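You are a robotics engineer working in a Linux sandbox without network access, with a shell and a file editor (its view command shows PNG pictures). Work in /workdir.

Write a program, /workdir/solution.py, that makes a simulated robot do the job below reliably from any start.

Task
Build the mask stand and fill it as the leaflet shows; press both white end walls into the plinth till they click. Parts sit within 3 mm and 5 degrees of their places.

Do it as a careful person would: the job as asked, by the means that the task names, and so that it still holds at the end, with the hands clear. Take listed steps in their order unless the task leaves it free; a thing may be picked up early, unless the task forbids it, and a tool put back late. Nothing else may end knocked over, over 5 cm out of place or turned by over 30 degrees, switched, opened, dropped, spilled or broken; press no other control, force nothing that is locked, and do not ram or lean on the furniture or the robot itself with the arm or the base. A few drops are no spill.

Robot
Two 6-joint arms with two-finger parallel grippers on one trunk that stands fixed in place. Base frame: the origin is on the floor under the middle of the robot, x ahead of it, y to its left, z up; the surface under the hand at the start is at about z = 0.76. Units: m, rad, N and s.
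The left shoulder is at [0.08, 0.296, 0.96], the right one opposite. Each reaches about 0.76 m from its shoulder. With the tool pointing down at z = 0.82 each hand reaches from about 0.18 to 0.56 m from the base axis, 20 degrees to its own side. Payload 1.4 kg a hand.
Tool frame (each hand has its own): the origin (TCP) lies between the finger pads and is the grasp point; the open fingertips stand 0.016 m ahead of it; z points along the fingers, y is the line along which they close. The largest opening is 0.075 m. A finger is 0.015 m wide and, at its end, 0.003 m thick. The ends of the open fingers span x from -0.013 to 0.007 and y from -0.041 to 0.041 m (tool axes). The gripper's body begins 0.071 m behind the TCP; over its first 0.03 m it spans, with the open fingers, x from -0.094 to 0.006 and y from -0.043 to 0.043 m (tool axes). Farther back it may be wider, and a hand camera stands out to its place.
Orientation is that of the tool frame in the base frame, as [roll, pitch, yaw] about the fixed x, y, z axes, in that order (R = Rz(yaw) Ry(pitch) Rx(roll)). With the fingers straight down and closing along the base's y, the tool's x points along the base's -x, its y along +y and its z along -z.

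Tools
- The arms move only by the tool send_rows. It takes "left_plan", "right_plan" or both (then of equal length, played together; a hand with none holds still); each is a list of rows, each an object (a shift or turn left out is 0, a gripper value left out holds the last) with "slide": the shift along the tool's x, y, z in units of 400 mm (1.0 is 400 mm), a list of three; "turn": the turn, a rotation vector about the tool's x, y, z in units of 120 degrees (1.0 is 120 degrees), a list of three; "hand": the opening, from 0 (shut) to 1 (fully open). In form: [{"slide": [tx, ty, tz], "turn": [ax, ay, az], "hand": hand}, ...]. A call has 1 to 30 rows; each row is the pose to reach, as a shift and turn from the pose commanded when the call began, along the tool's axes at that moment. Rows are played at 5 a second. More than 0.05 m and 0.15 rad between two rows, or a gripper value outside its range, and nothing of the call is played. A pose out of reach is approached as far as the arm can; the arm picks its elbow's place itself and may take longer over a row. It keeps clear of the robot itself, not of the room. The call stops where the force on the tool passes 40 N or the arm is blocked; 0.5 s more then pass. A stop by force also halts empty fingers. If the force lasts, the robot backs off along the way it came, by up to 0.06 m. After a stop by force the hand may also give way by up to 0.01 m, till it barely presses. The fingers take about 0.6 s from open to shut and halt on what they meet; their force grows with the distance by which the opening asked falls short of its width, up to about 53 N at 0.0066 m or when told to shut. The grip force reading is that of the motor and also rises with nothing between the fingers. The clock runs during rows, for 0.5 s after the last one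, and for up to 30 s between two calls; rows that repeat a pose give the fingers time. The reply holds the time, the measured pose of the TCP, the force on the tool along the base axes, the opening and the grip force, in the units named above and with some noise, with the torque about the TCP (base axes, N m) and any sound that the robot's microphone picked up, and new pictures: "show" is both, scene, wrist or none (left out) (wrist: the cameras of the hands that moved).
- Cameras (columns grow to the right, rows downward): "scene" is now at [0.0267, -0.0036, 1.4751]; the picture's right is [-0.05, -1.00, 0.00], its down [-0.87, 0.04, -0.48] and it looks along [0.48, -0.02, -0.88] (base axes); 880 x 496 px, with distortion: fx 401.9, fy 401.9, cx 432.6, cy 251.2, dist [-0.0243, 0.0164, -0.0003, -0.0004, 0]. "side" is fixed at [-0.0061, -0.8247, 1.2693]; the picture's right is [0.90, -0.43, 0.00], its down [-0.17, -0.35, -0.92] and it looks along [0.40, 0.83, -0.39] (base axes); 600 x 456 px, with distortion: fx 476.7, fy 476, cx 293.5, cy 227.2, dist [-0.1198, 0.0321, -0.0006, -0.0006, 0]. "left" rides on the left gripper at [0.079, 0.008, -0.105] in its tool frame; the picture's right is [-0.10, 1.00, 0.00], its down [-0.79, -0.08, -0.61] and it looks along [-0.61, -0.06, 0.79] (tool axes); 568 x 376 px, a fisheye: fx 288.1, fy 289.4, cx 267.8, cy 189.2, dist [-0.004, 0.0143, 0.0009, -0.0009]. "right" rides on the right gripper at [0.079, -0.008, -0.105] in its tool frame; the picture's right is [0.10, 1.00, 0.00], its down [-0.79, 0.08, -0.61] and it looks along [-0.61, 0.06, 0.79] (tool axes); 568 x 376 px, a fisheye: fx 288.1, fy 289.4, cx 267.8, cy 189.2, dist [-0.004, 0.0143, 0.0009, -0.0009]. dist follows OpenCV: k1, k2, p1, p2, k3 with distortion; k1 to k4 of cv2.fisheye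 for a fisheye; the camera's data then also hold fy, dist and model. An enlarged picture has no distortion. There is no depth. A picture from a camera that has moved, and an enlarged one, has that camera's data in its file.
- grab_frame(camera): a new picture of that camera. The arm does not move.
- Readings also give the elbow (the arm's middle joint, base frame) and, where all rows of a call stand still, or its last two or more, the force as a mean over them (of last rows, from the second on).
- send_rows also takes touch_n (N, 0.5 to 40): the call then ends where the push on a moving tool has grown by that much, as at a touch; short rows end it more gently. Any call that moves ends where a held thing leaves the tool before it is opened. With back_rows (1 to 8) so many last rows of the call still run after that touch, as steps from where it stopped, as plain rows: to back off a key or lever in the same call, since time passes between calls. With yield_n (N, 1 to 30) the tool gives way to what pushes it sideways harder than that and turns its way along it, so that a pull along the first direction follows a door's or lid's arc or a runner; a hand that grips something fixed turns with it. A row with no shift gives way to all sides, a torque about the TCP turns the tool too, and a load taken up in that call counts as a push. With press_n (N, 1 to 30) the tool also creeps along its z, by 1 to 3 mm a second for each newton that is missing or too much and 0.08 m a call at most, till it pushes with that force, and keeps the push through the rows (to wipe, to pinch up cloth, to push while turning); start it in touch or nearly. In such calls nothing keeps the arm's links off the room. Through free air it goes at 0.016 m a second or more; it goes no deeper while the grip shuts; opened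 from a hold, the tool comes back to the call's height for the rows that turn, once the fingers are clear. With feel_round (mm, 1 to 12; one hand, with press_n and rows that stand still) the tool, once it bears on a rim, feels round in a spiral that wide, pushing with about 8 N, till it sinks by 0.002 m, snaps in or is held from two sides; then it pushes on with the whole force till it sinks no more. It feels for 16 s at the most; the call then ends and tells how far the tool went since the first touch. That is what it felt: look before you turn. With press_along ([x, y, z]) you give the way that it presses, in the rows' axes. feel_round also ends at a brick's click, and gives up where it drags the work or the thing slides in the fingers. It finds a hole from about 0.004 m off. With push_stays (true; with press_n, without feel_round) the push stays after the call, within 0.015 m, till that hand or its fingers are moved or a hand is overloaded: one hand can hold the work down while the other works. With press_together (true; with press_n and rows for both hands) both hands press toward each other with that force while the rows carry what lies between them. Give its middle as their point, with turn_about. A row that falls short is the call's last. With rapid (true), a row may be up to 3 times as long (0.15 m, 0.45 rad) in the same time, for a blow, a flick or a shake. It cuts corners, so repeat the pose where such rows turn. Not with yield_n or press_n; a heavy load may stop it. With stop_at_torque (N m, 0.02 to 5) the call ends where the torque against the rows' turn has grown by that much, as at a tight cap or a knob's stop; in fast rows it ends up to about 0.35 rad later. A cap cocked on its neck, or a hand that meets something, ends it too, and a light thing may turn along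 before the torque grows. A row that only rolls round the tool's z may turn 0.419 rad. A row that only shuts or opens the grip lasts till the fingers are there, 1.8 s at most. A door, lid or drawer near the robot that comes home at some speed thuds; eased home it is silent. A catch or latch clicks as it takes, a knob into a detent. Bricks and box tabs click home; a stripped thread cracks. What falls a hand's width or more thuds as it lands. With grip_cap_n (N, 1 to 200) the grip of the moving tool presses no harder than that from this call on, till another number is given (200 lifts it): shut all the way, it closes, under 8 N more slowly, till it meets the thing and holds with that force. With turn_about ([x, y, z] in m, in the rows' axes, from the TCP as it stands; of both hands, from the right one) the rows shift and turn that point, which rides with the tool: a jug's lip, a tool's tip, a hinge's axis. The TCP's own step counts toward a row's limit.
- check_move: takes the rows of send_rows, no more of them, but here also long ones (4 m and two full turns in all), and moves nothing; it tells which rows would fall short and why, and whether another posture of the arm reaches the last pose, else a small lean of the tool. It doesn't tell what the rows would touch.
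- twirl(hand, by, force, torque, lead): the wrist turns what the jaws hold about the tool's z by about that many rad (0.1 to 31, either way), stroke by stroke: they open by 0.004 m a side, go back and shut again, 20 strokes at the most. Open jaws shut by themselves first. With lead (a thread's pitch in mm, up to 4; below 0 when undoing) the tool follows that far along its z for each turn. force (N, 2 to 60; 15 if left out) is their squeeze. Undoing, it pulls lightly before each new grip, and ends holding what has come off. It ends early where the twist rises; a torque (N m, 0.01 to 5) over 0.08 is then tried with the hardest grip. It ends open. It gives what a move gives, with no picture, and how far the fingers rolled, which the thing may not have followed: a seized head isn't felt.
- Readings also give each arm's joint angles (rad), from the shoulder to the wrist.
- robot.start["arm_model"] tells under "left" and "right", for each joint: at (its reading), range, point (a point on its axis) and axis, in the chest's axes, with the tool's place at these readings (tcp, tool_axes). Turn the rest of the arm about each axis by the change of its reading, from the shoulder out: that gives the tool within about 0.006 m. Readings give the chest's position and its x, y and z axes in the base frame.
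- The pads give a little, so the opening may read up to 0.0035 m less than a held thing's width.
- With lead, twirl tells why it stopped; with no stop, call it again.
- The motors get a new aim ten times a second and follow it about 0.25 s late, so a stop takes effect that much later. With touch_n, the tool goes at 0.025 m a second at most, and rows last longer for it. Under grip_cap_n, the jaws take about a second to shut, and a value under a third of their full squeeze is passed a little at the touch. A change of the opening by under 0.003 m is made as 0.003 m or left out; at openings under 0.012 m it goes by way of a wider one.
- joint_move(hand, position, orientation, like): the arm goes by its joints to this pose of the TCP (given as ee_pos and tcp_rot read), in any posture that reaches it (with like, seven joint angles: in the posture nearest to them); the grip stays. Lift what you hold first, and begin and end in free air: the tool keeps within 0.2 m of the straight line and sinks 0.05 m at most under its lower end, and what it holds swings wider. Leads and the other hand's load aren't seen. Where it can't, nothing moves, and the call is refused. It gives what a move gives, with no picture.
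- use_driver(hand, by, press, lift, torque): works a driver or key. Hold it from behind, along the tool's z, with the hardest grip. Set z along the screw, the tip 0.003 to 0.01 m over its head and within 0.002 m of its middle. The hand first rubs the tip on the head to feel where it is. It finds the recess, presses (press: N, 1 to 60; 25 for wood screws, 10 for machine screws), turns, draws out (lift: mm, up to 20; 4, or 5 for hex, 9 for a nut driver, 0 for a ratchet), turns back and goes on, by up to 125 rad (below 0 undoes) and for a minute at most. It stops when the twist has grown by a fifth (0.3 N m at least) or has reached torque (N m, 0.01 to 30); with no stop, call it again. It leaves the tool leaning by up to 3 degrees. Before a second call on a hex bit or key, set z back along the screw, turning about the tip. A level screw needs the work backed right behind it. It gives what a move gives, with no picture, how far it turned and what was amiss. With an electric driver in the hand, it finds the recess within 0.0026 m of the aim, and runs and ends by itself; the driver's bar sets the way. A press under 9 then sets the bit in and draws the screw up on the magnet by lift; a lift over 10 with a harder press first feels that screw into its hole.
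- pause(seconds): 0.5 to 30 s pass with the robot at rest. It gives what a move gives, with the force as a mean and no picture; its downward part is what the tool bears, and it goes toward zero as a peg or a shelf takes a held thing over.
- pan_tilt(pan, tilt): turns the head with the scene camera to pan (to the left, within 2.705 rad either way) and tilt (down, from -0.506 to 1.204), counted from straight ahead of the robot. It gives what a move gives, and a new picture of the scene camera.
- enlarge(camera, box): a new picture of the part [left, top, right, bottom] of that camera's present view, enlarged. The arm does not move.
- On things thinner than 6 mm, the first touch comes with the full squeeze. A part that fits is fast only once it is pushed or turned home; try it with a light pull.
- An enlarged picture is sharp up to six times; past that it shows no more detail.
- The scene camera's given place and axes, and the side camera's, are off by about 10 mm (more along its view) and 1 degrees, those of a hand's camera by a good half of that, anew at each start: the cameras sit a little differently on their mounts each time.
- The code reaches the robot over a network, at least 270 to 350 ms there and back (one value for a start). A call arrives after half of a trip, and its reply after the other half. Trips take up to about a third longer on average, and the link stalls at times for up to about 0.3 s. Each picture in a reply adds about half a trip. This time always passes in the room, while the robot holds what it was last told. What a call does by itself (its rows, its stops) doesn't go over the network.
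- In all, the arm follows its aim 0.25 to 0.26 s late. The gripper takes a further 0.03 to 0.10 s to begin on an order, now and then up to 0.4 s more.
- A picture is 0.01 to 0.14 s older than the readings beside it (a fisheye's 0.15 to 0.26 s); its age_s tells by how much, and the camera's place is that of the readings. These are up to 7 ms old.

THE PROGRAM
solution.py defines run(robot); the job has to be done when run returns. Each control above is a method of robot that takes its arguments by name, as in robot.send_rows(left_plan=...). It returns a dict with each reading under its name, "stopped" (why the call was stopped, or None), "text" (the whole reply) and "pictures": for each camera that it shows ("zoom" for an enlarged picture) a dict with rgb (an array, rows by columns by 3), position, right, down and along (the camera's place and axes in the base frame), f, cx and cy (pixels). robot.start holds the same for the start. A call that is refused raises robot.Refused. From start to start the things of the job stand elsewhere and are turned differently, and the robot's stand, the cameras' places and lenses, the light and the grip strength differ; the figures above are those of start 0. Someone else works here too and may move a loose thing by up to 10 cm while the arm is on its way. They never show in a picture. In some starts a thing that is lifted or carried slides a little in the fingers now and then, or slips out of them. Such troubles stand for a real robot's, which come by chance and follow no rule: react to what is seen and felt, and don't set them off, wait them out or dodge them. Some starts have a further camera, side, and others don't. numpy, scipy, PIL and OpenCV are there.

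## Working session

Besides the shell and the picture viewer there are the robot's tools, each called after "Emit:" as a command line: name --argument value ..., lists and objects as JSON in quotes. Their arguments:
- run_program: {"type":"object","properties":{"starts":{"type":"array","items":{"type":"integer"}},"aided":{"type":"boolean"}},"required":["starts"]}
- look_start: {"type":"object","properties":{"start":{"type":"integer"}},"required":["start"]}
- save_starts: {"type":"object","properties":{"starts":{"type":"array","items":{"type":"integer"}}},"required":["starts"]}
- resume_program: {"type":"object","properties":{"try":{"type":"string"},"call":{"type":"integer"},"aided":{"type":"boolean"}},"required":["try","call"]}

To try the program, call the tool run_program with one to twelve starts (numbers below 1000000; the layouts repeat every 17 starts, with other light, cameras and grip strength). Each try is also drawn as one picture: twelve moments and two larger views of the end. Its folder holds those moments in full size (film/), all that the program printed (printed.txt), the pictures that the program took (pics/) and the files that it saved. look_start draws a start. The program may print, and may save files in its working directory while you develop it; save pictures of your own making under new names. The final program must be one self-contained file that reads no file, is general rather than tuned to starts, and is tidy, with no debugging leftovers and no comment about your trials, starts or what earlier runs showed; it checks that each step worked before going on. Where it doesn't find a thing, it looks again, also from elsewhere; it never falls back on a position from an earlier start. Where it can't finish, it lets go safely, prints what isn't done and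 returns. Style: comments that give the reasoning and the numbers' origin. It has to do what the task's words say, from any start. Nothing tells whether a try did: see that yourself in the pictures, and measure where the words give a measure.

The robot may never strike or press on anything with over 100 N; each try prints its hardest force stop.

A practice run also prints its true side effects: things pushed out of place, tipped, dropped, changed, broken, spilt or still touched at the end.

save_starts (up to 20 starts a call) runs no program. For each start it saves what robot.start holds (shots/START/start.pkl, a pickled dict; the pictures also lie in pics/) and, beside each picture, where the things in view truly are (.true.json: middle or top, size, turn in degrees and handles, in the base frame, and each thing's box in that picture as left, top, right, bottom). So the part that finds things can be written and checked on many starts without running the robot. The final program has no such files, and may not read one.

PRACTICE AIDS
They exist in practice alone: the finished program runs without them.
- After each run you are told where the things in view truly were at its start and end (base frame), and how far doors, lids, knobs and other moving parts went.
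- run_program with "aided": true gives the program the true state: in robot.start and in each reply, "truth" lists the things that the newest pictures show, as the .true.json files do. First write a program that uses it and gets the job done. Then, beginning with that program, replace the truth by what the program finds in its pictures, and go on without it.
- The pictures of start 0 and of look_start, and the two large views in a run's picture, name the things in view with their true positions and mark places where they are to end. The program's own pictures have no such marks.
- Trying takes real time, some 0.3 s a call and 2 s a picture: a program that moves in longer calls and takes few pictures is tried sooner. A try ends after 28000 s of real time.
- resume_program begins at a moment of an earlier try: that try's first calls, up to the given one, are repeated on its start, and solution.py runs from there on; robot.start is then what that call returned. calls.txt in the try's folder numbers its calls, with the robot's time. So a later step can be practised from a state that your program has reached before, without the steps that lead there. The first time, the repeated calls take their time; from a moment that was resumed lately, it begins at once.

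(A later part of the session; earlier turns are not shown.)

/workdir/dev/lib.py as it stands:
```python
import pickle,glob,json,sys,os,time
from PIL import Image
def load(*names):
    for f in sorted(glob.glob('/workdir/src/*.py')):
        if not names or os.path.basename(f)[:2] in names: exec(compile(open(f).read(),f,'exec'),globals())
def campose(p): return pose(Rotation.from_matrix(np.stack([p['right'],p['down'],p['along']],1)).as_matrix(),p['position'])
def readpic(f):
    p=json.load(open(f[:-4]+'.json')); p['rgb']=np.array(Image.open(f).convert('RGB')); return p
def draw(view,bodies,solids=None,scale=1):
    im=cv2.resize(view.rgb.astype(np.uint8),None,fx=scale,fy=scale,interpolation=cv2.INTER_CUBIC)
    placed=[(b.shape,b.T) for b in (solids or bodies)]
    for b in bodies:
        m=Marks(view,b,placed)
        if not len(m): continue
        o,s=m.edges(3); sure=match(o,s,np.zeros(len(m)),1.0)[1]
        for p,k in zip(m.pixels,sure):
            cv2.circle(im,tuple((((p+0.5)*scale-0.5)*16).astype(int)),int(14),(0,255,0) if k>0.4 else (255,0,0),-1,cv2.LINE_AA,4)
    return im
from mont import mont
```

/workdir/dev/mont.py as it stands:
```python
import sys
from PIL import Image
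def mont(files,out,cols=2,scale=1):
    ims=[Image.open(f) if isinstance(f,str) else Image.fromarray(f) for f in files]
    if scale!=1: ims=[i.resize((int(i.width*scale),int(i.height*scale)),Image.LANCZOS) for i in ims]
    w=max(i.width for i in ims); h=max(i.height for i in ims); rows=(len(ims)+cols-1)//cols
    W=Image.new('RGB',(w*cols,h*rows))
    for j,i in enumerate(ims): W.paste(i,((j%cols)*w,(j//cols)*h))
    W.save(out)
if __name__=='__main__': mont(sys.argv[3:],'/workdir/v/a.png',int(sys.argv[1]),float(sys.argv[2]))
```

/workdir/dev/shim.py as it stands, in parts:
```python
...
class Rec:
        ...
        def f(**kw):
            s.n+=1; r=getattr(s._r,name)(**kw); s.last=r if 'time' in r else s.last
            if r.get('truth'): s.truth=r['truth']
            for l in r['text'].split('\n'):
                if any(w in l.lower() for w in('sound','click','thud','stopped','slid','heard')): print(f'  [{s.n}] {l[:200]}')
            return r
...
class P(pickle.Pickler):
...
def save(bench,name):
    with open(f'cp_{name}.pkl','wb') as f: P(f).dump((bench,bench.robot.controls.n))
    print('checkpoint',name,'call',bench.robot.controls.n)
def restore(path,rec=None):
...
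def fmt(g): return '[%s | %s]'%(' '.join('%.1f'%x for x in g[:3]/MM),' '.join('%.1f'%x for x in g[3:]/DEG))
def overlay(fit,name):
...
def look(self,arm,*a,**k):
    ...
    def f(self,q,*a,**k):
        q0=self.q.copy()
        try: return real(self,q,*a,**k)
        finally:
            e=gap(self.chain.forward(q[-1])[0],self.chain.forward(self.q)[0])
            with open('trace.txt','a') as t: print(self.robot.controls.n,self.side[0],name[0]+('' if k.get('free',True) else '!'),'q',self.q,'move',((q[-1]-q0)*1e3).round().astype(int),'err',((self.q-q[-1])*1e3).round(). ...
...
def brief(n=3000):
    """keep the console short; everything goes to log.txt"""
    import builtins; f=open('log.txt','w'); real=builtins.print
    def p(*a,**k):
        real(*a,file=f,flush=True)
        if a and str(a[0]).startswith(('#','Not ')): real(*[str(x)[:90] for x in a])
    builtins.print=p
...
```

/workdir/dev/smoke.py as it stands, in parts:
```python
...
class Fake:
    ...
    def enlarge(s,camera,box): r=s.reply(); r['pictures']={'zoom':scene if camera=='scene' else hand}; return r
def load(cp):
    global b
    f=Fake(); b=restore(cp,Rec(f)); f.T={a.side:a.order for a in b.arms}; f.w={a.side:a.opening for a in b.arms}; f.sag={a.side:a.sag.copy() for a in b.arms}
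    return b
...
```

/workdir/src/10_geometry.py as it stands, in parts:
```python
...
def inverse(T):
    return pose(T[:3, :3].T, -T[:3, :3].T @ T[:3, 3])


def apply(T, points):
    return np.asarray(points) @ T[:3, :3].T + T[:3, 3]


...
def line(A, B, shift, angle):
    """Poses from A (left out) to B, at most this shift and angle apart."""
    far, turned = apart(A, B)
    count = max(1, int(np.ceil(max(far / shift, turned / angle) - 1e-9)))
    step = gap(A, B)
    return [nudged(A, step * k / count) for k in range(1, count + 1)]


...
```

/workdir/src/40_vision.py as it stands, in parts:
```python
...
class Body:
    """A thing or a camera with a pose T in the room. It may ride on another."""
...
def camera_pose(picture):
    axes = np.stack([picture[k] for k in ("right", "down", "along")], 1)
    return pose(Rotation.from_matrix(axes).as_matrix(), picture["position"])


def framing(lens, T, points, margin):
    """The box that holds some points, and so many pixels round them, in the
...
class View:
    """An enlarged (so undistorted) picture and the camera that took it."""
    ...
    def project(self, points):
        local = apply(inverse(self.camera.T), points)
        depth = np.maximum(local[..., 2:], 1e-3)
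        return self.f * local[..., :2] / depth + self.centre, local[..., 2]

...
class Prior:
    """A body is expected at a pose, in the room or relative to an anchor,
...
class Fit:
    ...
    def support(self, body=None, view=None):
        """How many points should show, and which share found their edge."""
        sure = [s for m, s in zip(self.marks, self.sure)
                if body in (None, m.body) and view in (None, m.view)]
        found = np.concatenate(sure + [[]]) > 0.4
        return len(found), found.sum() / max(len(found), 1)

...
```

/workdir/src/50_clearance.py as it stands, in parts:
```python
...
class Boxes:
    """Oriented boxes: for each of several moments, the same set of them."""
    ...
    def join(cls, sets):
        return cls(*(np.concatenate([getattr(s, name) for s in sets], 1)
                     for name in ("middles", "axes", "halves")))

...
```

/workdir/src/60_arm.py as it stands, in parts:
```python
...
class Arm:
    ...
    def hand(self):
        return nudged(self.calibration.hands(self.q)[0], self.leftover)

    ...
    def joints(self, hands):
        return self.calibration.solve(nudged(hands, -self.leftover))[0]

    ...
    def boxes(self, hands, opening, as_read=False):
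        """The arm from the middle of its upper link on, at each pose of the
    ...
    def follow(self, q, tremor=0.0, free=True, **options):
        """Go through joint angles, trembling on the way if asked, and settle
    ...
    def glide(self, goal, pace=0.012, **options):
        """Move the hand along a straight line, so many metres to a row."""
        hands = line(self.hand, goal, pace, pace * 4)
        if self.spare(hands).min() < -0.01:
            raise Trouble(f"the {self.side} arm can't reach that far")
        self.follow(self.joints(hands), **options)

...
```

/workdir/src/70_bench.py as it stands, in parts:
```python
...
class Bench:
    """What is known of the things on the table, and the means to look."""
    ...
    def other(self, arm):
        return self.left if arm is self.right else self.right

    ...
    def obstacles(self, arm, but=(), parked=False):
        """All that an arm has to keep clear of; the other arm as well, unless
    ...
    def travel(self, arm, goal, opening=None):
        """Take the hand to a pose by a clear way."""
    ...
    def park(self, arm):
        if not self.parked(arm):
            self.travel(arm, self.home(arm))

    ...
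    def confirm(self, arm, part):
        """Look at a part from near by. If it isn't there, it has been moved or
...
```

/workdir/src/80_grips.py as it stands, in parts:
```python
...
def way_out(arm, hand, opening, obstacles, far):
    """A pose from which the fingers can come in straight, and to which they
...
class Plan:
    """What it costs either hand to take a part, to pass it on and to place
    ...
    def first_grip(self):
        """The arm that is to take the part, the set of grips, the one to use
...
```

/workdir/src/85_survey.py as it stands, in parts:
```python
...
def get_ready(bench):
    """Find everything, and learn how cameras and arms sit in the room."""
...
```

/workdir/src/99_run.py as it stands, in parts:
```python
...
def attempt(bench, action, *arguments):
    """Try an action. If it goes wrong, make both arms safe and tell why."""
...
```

View /workdir/v/a.png

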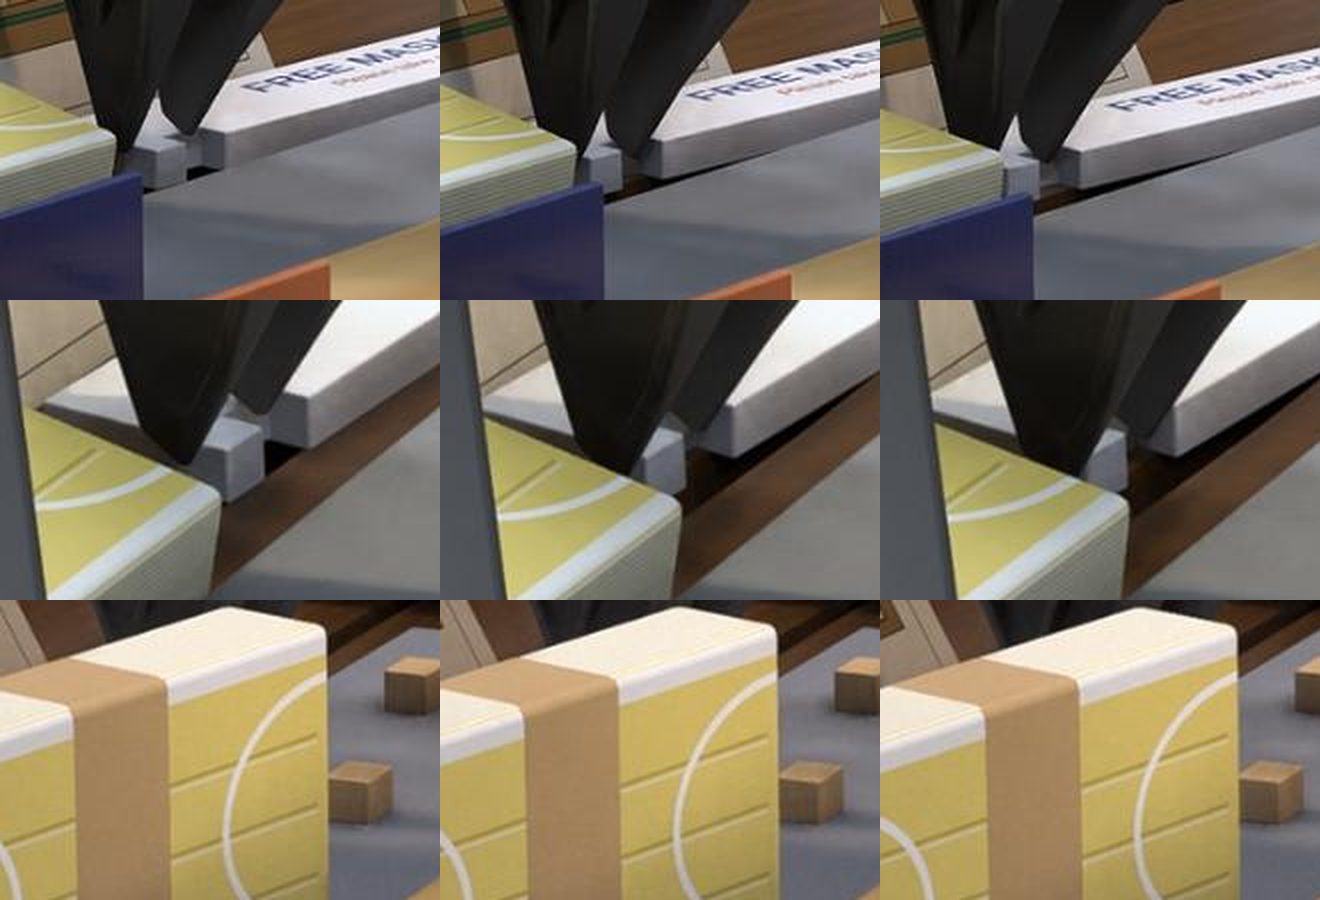

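```bash
cd /workdir/dev; cat > x4.py <<'EOF'
import sys; sys.path.insert(0,'/workdir/dev')
import shim; from shim import *
def run(robot):
    brief(); rec=Rec(robot); b=Bench(rec); get_ready(b); attempt(b,survey)
    r=b.rail
    arm,grips,hold,lean=Plan(b,r,0).first_grip()
    b.park(b.other(arm)); opening=grips.width+2*grips.play
    b.travel(arm,way_out(arm,r.T@hold,opening,b.obstacles(arm),.065),opening); b.confirm(arm,r)
    s=robot.start['pictures']['side']; side=Body('side',T=camera_pose(s))
    def sv(m):
        v=View(rec.enlarge(camera='side',box=framing(s,side.T,(r.T@hold)[None,:3,3],m))['pictures']['zoom'],side); v.blockers=Boxes.join([a.boxes(a.hand,a.opening) for a in b.arms]); return v
    v=sv(120)
    for p in (10,3,1): f=Fit([v],b.things,b.things,[side],[Prior(side,side.T,p,p/10)],200)
    overlay(f,'side'); print('# side',f.support(),'mount',fmt(gap(arm.given_mount,arm.mount)),arm.mount_match)
    back=at(z=-.007)
    arm.glide(at(z=.018)@r.T@back@hold,.008); b.look(arm,[r]); arm.glide(at(z=.018)@r.T@back@hold)
    def shot(name):
        v=sv(20); f=Fit([v],b.things,b.things,[side],[Prior(side,side.T,.3,.1)],30)
        im=cv2.resize(v.rgb.astype(np.uint8),None,fx=2,fy=2,interpolation=cv2.INTER_CUBIC)
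        for m in f.marks:
            for p in m.pixels: cv2.circle(im,tuple((p*2+.5).round().astype(int)),1,(0,255,0),-1)
        for sgn in (-1,1):
            P=v.project(apply(arm.hand,FINGER_SIDE+[0,sgn*(arm.opening/2),0]))[0]
            cv2.polylines(im,[((P*2+.5)*16).astype(np.int32)],False,(255,0,0),1,cv2.LINE_AA,4)
        c=(v.project(arm.hand[None,:3,3])[0][0]*2).astype(int)
        Image.fromarray(im).crop((c[0]-220,c[1]-130,c[0]+220,c[1]+170)).save(name+'.png')
    shot('s0'); T0=r.T
    for k,(h,bk) in enumerate(((7,7),(0,7),(0,4),(0,0))):
        arm.follow(arm.joints(line(arm.hand,at(z=h*MM)@T0@at(z=-bk*MM)@hold,.002,.01)),tremor=1.5,free=False)
        g=gap(T0@hold,arm.hand); shot('s%d'%(k+1))
        print('#',h,bk,fmt(g),[t['centre'] for t in rec.truth if 'rail' in t['name']])
    arm.glide(at(z=.05)@arm.hand)
EOF
cp x4.py ../solution.py
```

```text
(no output)
```

Emit:
run_program --starts '[1932,1916,1933,1912]' --aided true

```text
start 1932: the program ran to its end; ended at 138 s after 36 calls; force stops 0; side effects: none; picture: runs/062_start1932/film.png
truly, at the start (base frame, m): green panel middle [0.4, 0.168, 0.794], turned -90.0 degrees; orange panel middle [0.455, 0.168, 0.8], turned -90.0 degrees; blue panel middle [0.51, 0.168, 0.806], turned -90.0 degrees; yellow mask bundle middle [0.576, 0.219, 0.813], turned 97.0 degrees; blue mask bundle middle [0.637, 0.165, 0.817], turned -90.0 degrees; header rail middle [0.698, -0.184, 0.773], turned 106.0 degrees; grooved end wall middle [0.455, -0.26, 0.836], turned -90.0 degrees; grooved end wall middle [0.455, -0.345, 0.836], turned -90.0 degrees; mask stand plinth middle [0.475, -0.08, 0.782], turned -90.0 degrees; wet wipe pack middle [0.434, 0.438, 0.785], turned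 -40.0 degrees; grey parts board middle [0.515, -0.07, 0.773], turned -90.0 degrees; travel wipe sachet middle [0.453, 0.488, 0.815], turned -78.0 degrees
truly, at the end (base frame, m): green panel middle [0.4, 0.168, 0.794], turned -90.0 degrees; orange panel middle [0.455, 0.168, 0.8], turned -90.0 degrees; blue panel middle [0.51, 0.168, 0.806], turned -90.0 degrees; yellow mask bundle middle [0.576, 0.219, 0.813], turned 97.0 degrees; blue mask bundle middle [0.637, 0.165, 0.817], turned -90.0 degrees; header rail middle [0.705, -0.182, 0.772], turned 101.0 degrees; grooved end wall middle [0.455, -0.26, 0.836], turned -90.0 degrees; grooved end wall middle [0.455, -0.345, 0.836], turned -90.0 degrees; grey parts board middle [0.515, -0.07, 0.773], turned -90.0 degrees; mask stand plinth middle [0.475, -0.08, 0.782], turned -90.0 degrees; mask stand leaflet middle [0.847, -0.133, 0.893], turned -88.0 degrees; travel wipe sachet middle [0.453, 0.488, 0.815], turned -78.0 degrees; wet wipe pack middle [0.434, 0.438, 0.785], turned -40.0 degrees; wet wipe pack middle [0.514, 0.509, 0.785], turned -37.0 degrees; travel wipe sachet middle [0.383, 0.616, 0.766], turned -126.0 degrees; travel wipe sachet middle [0.403, 0.647, 0.778], turned -114.0 degrees
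truly, parts that move: kitchen scale tare button slides from 0 (shut) to 2 (open) mm: -0 at the start, -0 to -0 on the way, -0 at the end
# side (890, np.float64(0.7685393258426966)) mount [-9.0 2.4 10.8 | -0.8 1.2 0.3] 1.0
# 7 7 [-5.3 -2.3 8.1 | 0.0 -0.3 -0.1] [[0.699, -0.184, 0.773]]
# 0 7 [-6.6 -2.9 3.1 | 0.1 -0.4 -0.0] [[0.701, -0.183, 0.773]]
# 0 4 [-2.1 0.2 1.7 | 0.1 -0.6 0.0] [[0.702, -0.183, 0.773]]
# 0 0 [2.1 0.7 2.6 | 0.1 -0.5 -0.0] [[0.705, -0.182, 0.772]]

start 1916: the program ran to its end; ended at 145 s after 38 calls; force stops 0; side effects: none; picture: runs/062_start1916/film.png
truly, at the start (base frame, m): green panel middle [0.3, 0.217, 0.794], turned -90.0 degrees; orange panel middle [0.355, 0.217, 0.8], turned -90.0 degrees; blue panel middle [0.41, 0.217, 0.806], turned -90.0 degrees; yellow mask bundle middle [0.612, 0.021, 0.784], turned -91.0 degrees; blue mask bundle middle [0.499, 0.218, 0.817], turned -111.0 degrees; header rail middle [0.607, -0.221, 0.766], turned 85.0 degrees; grooved end wall middle [0.355, -0.21, 0.836], turned -90.0 degrees; grooved end wall middle [0.355, -0.295, 0.836], turned -90.0 degrees; mask stand plinth middle [0.375, -0.03, 0.782], turned -90.0 degrees; travel wipe sachet middle [0.353, 0.538, 0.815], turned -78.0 degrees; wet wipe pack middle [0.334, 0.488, 0.785], turned -40.0 degrees; grey parts board middle [0.415, -0.02, 0.773], turned -90.0 degrees; wet wipe pack middle [0.414, 0.559, 0.785], turned -37.0 degrees; travel wipe sachet middle [0.283, 0.666, 0.766], turned -126.0 degrees; travel wipe sachet middle [0.303, 0.697, 0.778], turned -114.0 degrees; wet wipe pack middle [0.502, 0.509, 0.836], turned -7.0 degrees
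truly, at the end (base frame, m): green panel middle [0.3, 0.217, 0.794], turned -90.0 degrees; orange panel middle [0.355, 0.217, 0.8], turned -90.0 degrees; blue panel middle [0.41, 0.217, 0.806], turned -90.0 degrees; yellow mask bundle middle [0.613, 0.021, 0.782], turned -91.0 degrees; blue mask bundle middle [0.499, 0.218, 0.817], turned -111.0 degrees; header rail middle [0.612, -0.219, 0.766], turned 82.0 degrees; grooved end wall middle [0.355, -0.21, 0.836], turned -90.0 degrees; grooved end wall middle [0.355, -0.295, 0.836], turned -90.0 degrees; mask stand leaflet middle [0.747, -0.006, 0.893], turned -91.0 degrees; grey parts board middle [0.415, -0.02, 0.773], turned -90.0 degrees; travel wipe sachet middle [0.353, 0.538, 0.815], turned -78.0 degrees; mask stand plinth middle [0.375, -0.03, 0.782], turned -90.0 degrees; wet wipe pack middle [0.502, 0.509, 0.836], turned -7.0 degrees; wet wipe pack middle [0.334, 0.488, 0.785], turned -40.0 degrees; wet wipe pack middle [0.414, 0.559, 0.785], turned -37.0 degrees; wet wipe pack middle [0.592, 0.565, 0.876], turned -88.0 degrees
truly, parts that move: kitchen scale tare button slides from 0 (shut) to 2 (open) mm: -0 at the start, -0 to -0 on the way, -0 at the end
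# side (937, np.float64(0.5944503735325507)) mount [-3.9 -0.3 4.7 | 0.2 1.1 -0.2] 0.8875
# 7 7 [-6.7 0.2 10.1 | 0.0 -0.0 -0.1] [[0.608, -0.22, 0.766]]
# 0 7 [-0.4 3.0 9.7 | 0.1 -1.7 -0.1] [[0.61, -0.219, 0.766]]
# 0 4 [-0.1 1.5 10.2 | 0.3 -1.2 -0.0] [[0.61, -0.219, 0.766]]
# 0 0 [4.4 1.6 11.3 | 0.3 -1.3 -0.1] [[0.612, -0.219, 0.766]]

start 1933: the program crashed; ended at 148 s after 32 calls; force stops 0; side effects: none; picture: runs/062_start1933/film.png
truly, at the start (base frame, m): green panel middle [0.3, 0.217, 0.794], turned -90.0 degrees; orange panel middle [0.355, 0.217, 0.8], turned -90.0 degrees; blue panel middle [0.41, 0.217, 0.806], turned -90.0 degrees; yellow mask bundle middle [0.612, 0.021, 0.784], turned -91.0 degrees; blue mask bundle middle [0.499, 0.218, 0.817], turned -111.0 degrees; header rail middle [0.607, -0.221, 0.766], turned 85.0 degrees; grooved end wall middle [0.355, -0.21, 0.836], turned -90.0 degrees; grooved end wall middle [0.355, -0.295, 0.836], turned -90.0 degrees; mask stand plinth middle [0.375, -0.03, 0.782], turned -90.0 degrees; grey parts board middle [0.415, -0.02, 0.773], turned -90.0 degrees; kitchen scale tare button middle [0.554, -0.555, 0.779], slid to -0.0 (shut 0.0, open 0.002); wet wipe pack middle [0.334, 0.488, 0.785], turned -40.0 degrees; travel wipe sachet middle [0.353, 0.538, 0.815], turned -78.0 degrees; kitchen scale middle [0.64, -0.5, 0.769], turned -90.0 degrees; packing card middle [0.5, -0.71, 0.76], turned -86.0 degrees; wet wipe pack middle [0.502, 0.509, 0.836], turned -7.0 degrees
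truly, at the end (base frame, m): green panel middle [0.3, 0.217, 0.794], turned -90.0 degrees; orange panel middle [0.355, 0.217, 0.8], turned -90.0 degrees; blue panel middle [0.41, 0.217, 0.806], turned -90.0 degrees; yellow mask bundle middle [0.612, 0.021, 0.784], turned -91.0 degrees; blue mask bundle middle [0.499, 0.218, 0.817], turned -111.0 degrees; header rail middle [0.607, -0.221, 0.766], turned 85.0 degrees; grooved end wall middle [0.355, -0.21, 0.836], turned -90.0 degrees; grooved end wall middle [0.355, -0.295, 0.836], turned -90.0 degrees; wet wipe pack middle [0.608, 0.462, 0.785], turned -4.0 degrees; wet wipe pack middle [0.502, 0.509, 0.836], turned -7.0 degrees; wet wipe pack middle [0.592, 0.565, 0.876], turned -88.0 degrees; mask stand leaflet middle [0.746, -0.007, 0.893], turned -92.0 degrees; kitchen scale tare button middle [0.554, -0.555, 0.779], slid to -0.0 (shut 0.0, open 0.002); wet wipe pack middle [0.414, 0.559, 0.785], turned -37.0 degrees; wet wipe pack middle [0.334, 0.488, 0.785], turned -40.0 degrees; wet wipe pack middle [0.713, 0.618, 0.834], turned -178.0 degrees
truly, parts that move: kitchen scale tare button slides from 0 (shut) to 2 (open) mm: -0 at the start, -0 to -0 on the way, -0 at the end

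start 1912: the program ran to its end; ended at 141 s after 36 calls; force stops 0; side effects: none; picture: runs/062_start1912/film.png
truly, at the start (base frame, m): green panel middle [0.35, 0.167, 0.794], turned -90.0 degrees; orange panel middle [0.405, 0.167, 0.8], turned -90.0 degrees; blue panel middle [0.46, 0.167, 0.806], turned -90.0 degrees; yellow mask bundle middle [0.54, 0.211, 0.813], turned -91.0 degrees; blue mask bundle middle [0.609, 0.068, 0.817], turned -106.0 degrees; header rail middle [0.653, -0.268, 0.766], turned 87.0 degrees; grooved end wall middle [0.405, -0.26, 0.836], turned -90.0 degrees; grooved end wall middle [0.405, -0.345, 0.836], turned -90.0 degrees; mask stand plinth middle [0.425, -0.08, 0.782], turned -90.0 degrees; travel wipe sachet middle [0.403, 0.488, 0.815], turned -78.0 degrees; wet wipe pack middle [0.384, 0.438, 0.785], turned -40.0 degrees; grey parts board middle [0.465, -0.07, 0.773], turned -90.0 degrees; travel wipe sachet middle [0.333, 0.616, 0.766], turned -126.0 degrees; wet wipe pack middle [0.464, 0.509, 0.785], turned -37.0 degrees; travel wipe sachet middle [0.353, 0.647, 0.778], turned -114.0 degrees; wet wipe pack middle [0.552, 0.459, 0.836], turned -7.0 degrees
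truly, at the end (base frame, m): green panel middle [0.35, 0.167, 0.794], turned -90.0 degrees; orange panel middle [0.405, 0.167, 0.8], turned -90.0 degrees; blue panel middle [0.46, 0.167, 0.806], turned -90.0 degrees; yellow mask bundle middle [0.54, 0.211, 0.813], turned -91.0 degrees; blue mask bundle middle [0.609, 0.068, 0.817], turned -106.0 degrees; header rail middle [0.657, -0.268, 0.766], turned 84.0 degrees; grooved end wall middle [0.405, -0.26, 0.836], turned -90.0 degrees; grooved end wall middle [0.405, -0.345, 0.836], turned -90.0 degrees; mask stand leaflet middle [0.825, -0.136, 0.893], turned -91.0 degrees; grey parts board middle [0.465, -0.07, 0.773], turned -90.0 degrees; travel wipe sachet middle [0.403, 0.488, 0.815], turned -78.0 degrees; mask stand plinth middle [0.425, -0.08, 0.782], turned -90.0 degrees; wet wipe pack middle [0.384, 0.438, 0.785], turned -40.0 degrees; wet wipe pack middle [0.464, 0.509, 0.785], turned -37.0 degrees; wet wipe pack middle [0.552, 0.459, 0.836], turned -7.0 degrees; travel wipe sachet middle [0.333, 0.616, 0.766], turned -126.0 degrees
truly, parts that move: kitchen scale tare button slides from 0 (shut) to 2 (open) mm: -0 at the start, -0 to -0 on the way, -0 at the end
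# side (998, np.float64(0.8336673346693386)) mount [5.4 3.2 -4.6 | -0.4 1.3 0.1] 0.9
# 7 7 [-5.6 -0.3 10.4 | -0.1 -0.4 -0.1] [[0.653, -0.268, 0.766]]
# 0 7 [-5.0 -0.2 1.9 | -0.3 -0.4 -0.0] [[0.654, -0.268, 0.766]]
# 0 4 [-1.5 1.4 2.8 | 0.0 -0.4 0.2] [[0.655, -0.268, 0.766]]
# 0 0 [1.1 0.7 3.1 | 0.0 -0.2 -0.0] [[0.657, -0.268, 0.766]]
```

```bash
cd /workdir; tail -5 runs/062_start1933/printed.txt; python3 dev/mont.py 3 1 runs/062_start1916/s{0,2,4}.png runs/062_start1912/s{0,2,4}.png runs/062_start1932/s{0,2,4}.png
```

```text
(no output)
```

View /workdir/v/a.png

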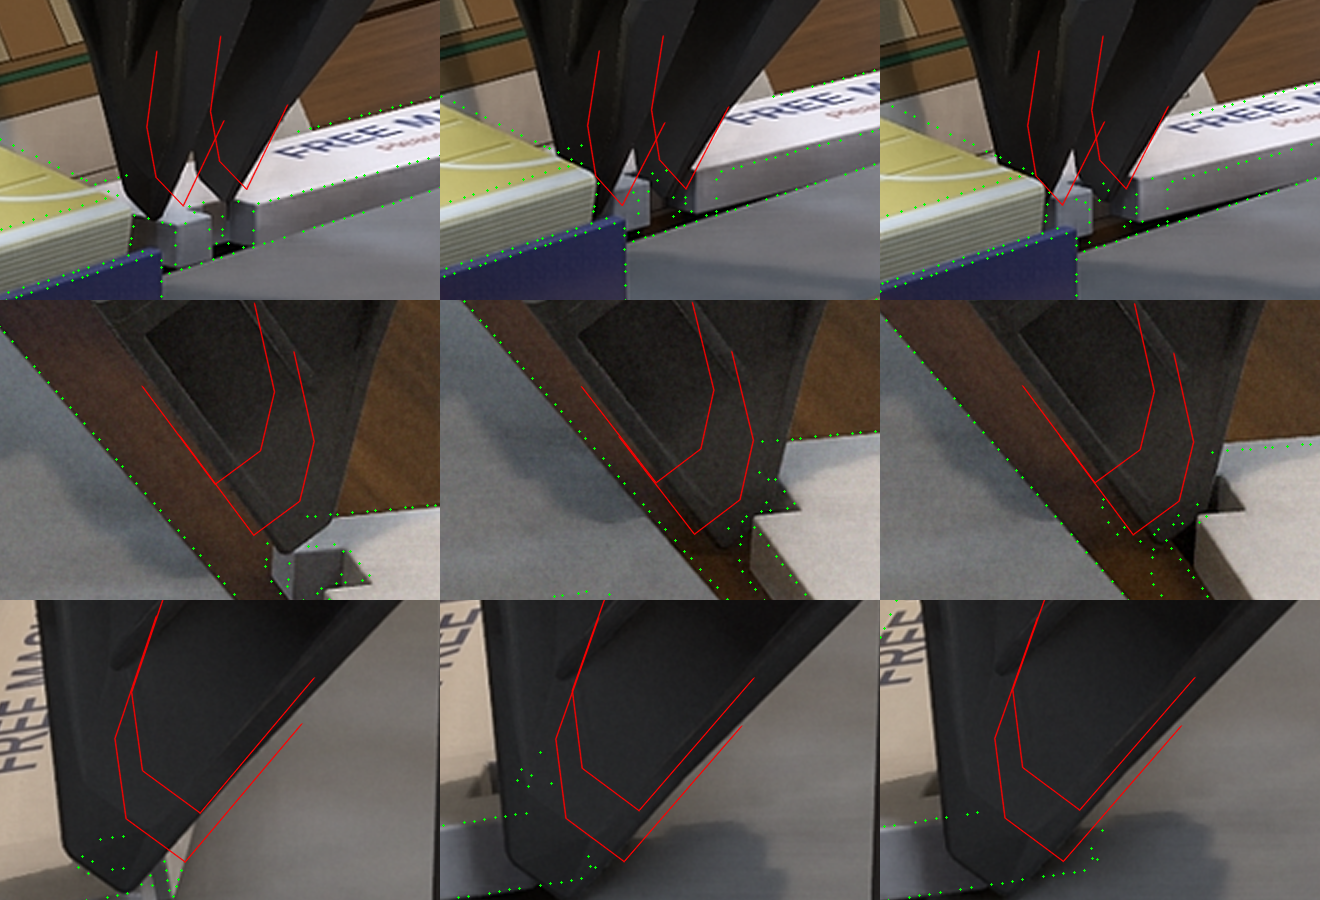

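```bash
cd /workdir/dev; cat > t81.py <<'EOF'
import sys,glob; from shim import *
al=[]
for d in sorted(glob.glob('/workdir/runs/06[0]_*')+glob.glob('/workdir/runs/05[0-9]_*')):
    c=sorted(glob.glob(d+'/cp_*.pkl'))
    if not c: continue
    try: b=restore(c[0])
    except Exception as e: continue
    for a in b.arms:
        g=inverse(a.given_mount)@a.mount
        al.append(np.r_[g[:3,3]/MM,a.mount_match,gap(at(),a.calibration.tool)[:3]/MM])
al=np.array(al); print(len(al),'mean',al.mean(0),'sd',al.std(0))
ims=[]
for d in sorted(glob.glob('/workdir/runs/060_*'))[:12]:
    for f in sorted(glob.glob(d+'/d*.pkl'))[::-1]:
        D=pickle.load(open(f,'rb'))
        if len(D['views'])==3 and 'rail' in D['load'] and 'enter' in str(D['caller'])+'enter':
            v=D['views'][2]; im=cv2.imdecode(v['png'],1)
            def pr(P):
                l=apply(inverse(v['T']),P); return v['f']*l[:,:2]/l[:,2:]+v['centre']
            H=D['camera']@inverse(D['mount']); c=pr(H[None,:3,3])[0]
            if not (60<c[0]<im.shape[1]-60 and 40<c[1]<im.shape[0]-40): continue
            im=cv2.resize(im,None,fx=3,fy=3,interpolation=cv2.INTER_CUBIC)
            for s in (-1,1): cv2.polylines(im,[((pr(apply(H,FINGER_SIDE+[0,s*.006,0]))*3+1)*16).astype(np.int32)],False,(255,0,0),1,cv2.LINE_AA,4)
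            c=(c*3).astype(int); ims.append(Image.fromarray(im).crop((c[0]-150,c[1]-130,c[0]+150,c[1]+110))); break
o=Image.new('RGB',(1200,720))
for k,i in enumerate(ims): o.paste(i,(k%4*300,k//4*240))
o.save('/workdir/v/a.png')
EOF
python3 t81.py
```

```text
132 mean [-0.45  0.01  3.5   0.94  0.09  0.05 -0.08] sd [3.21 3.59 7.08 0.04 0.22 0.22 0.56]
```

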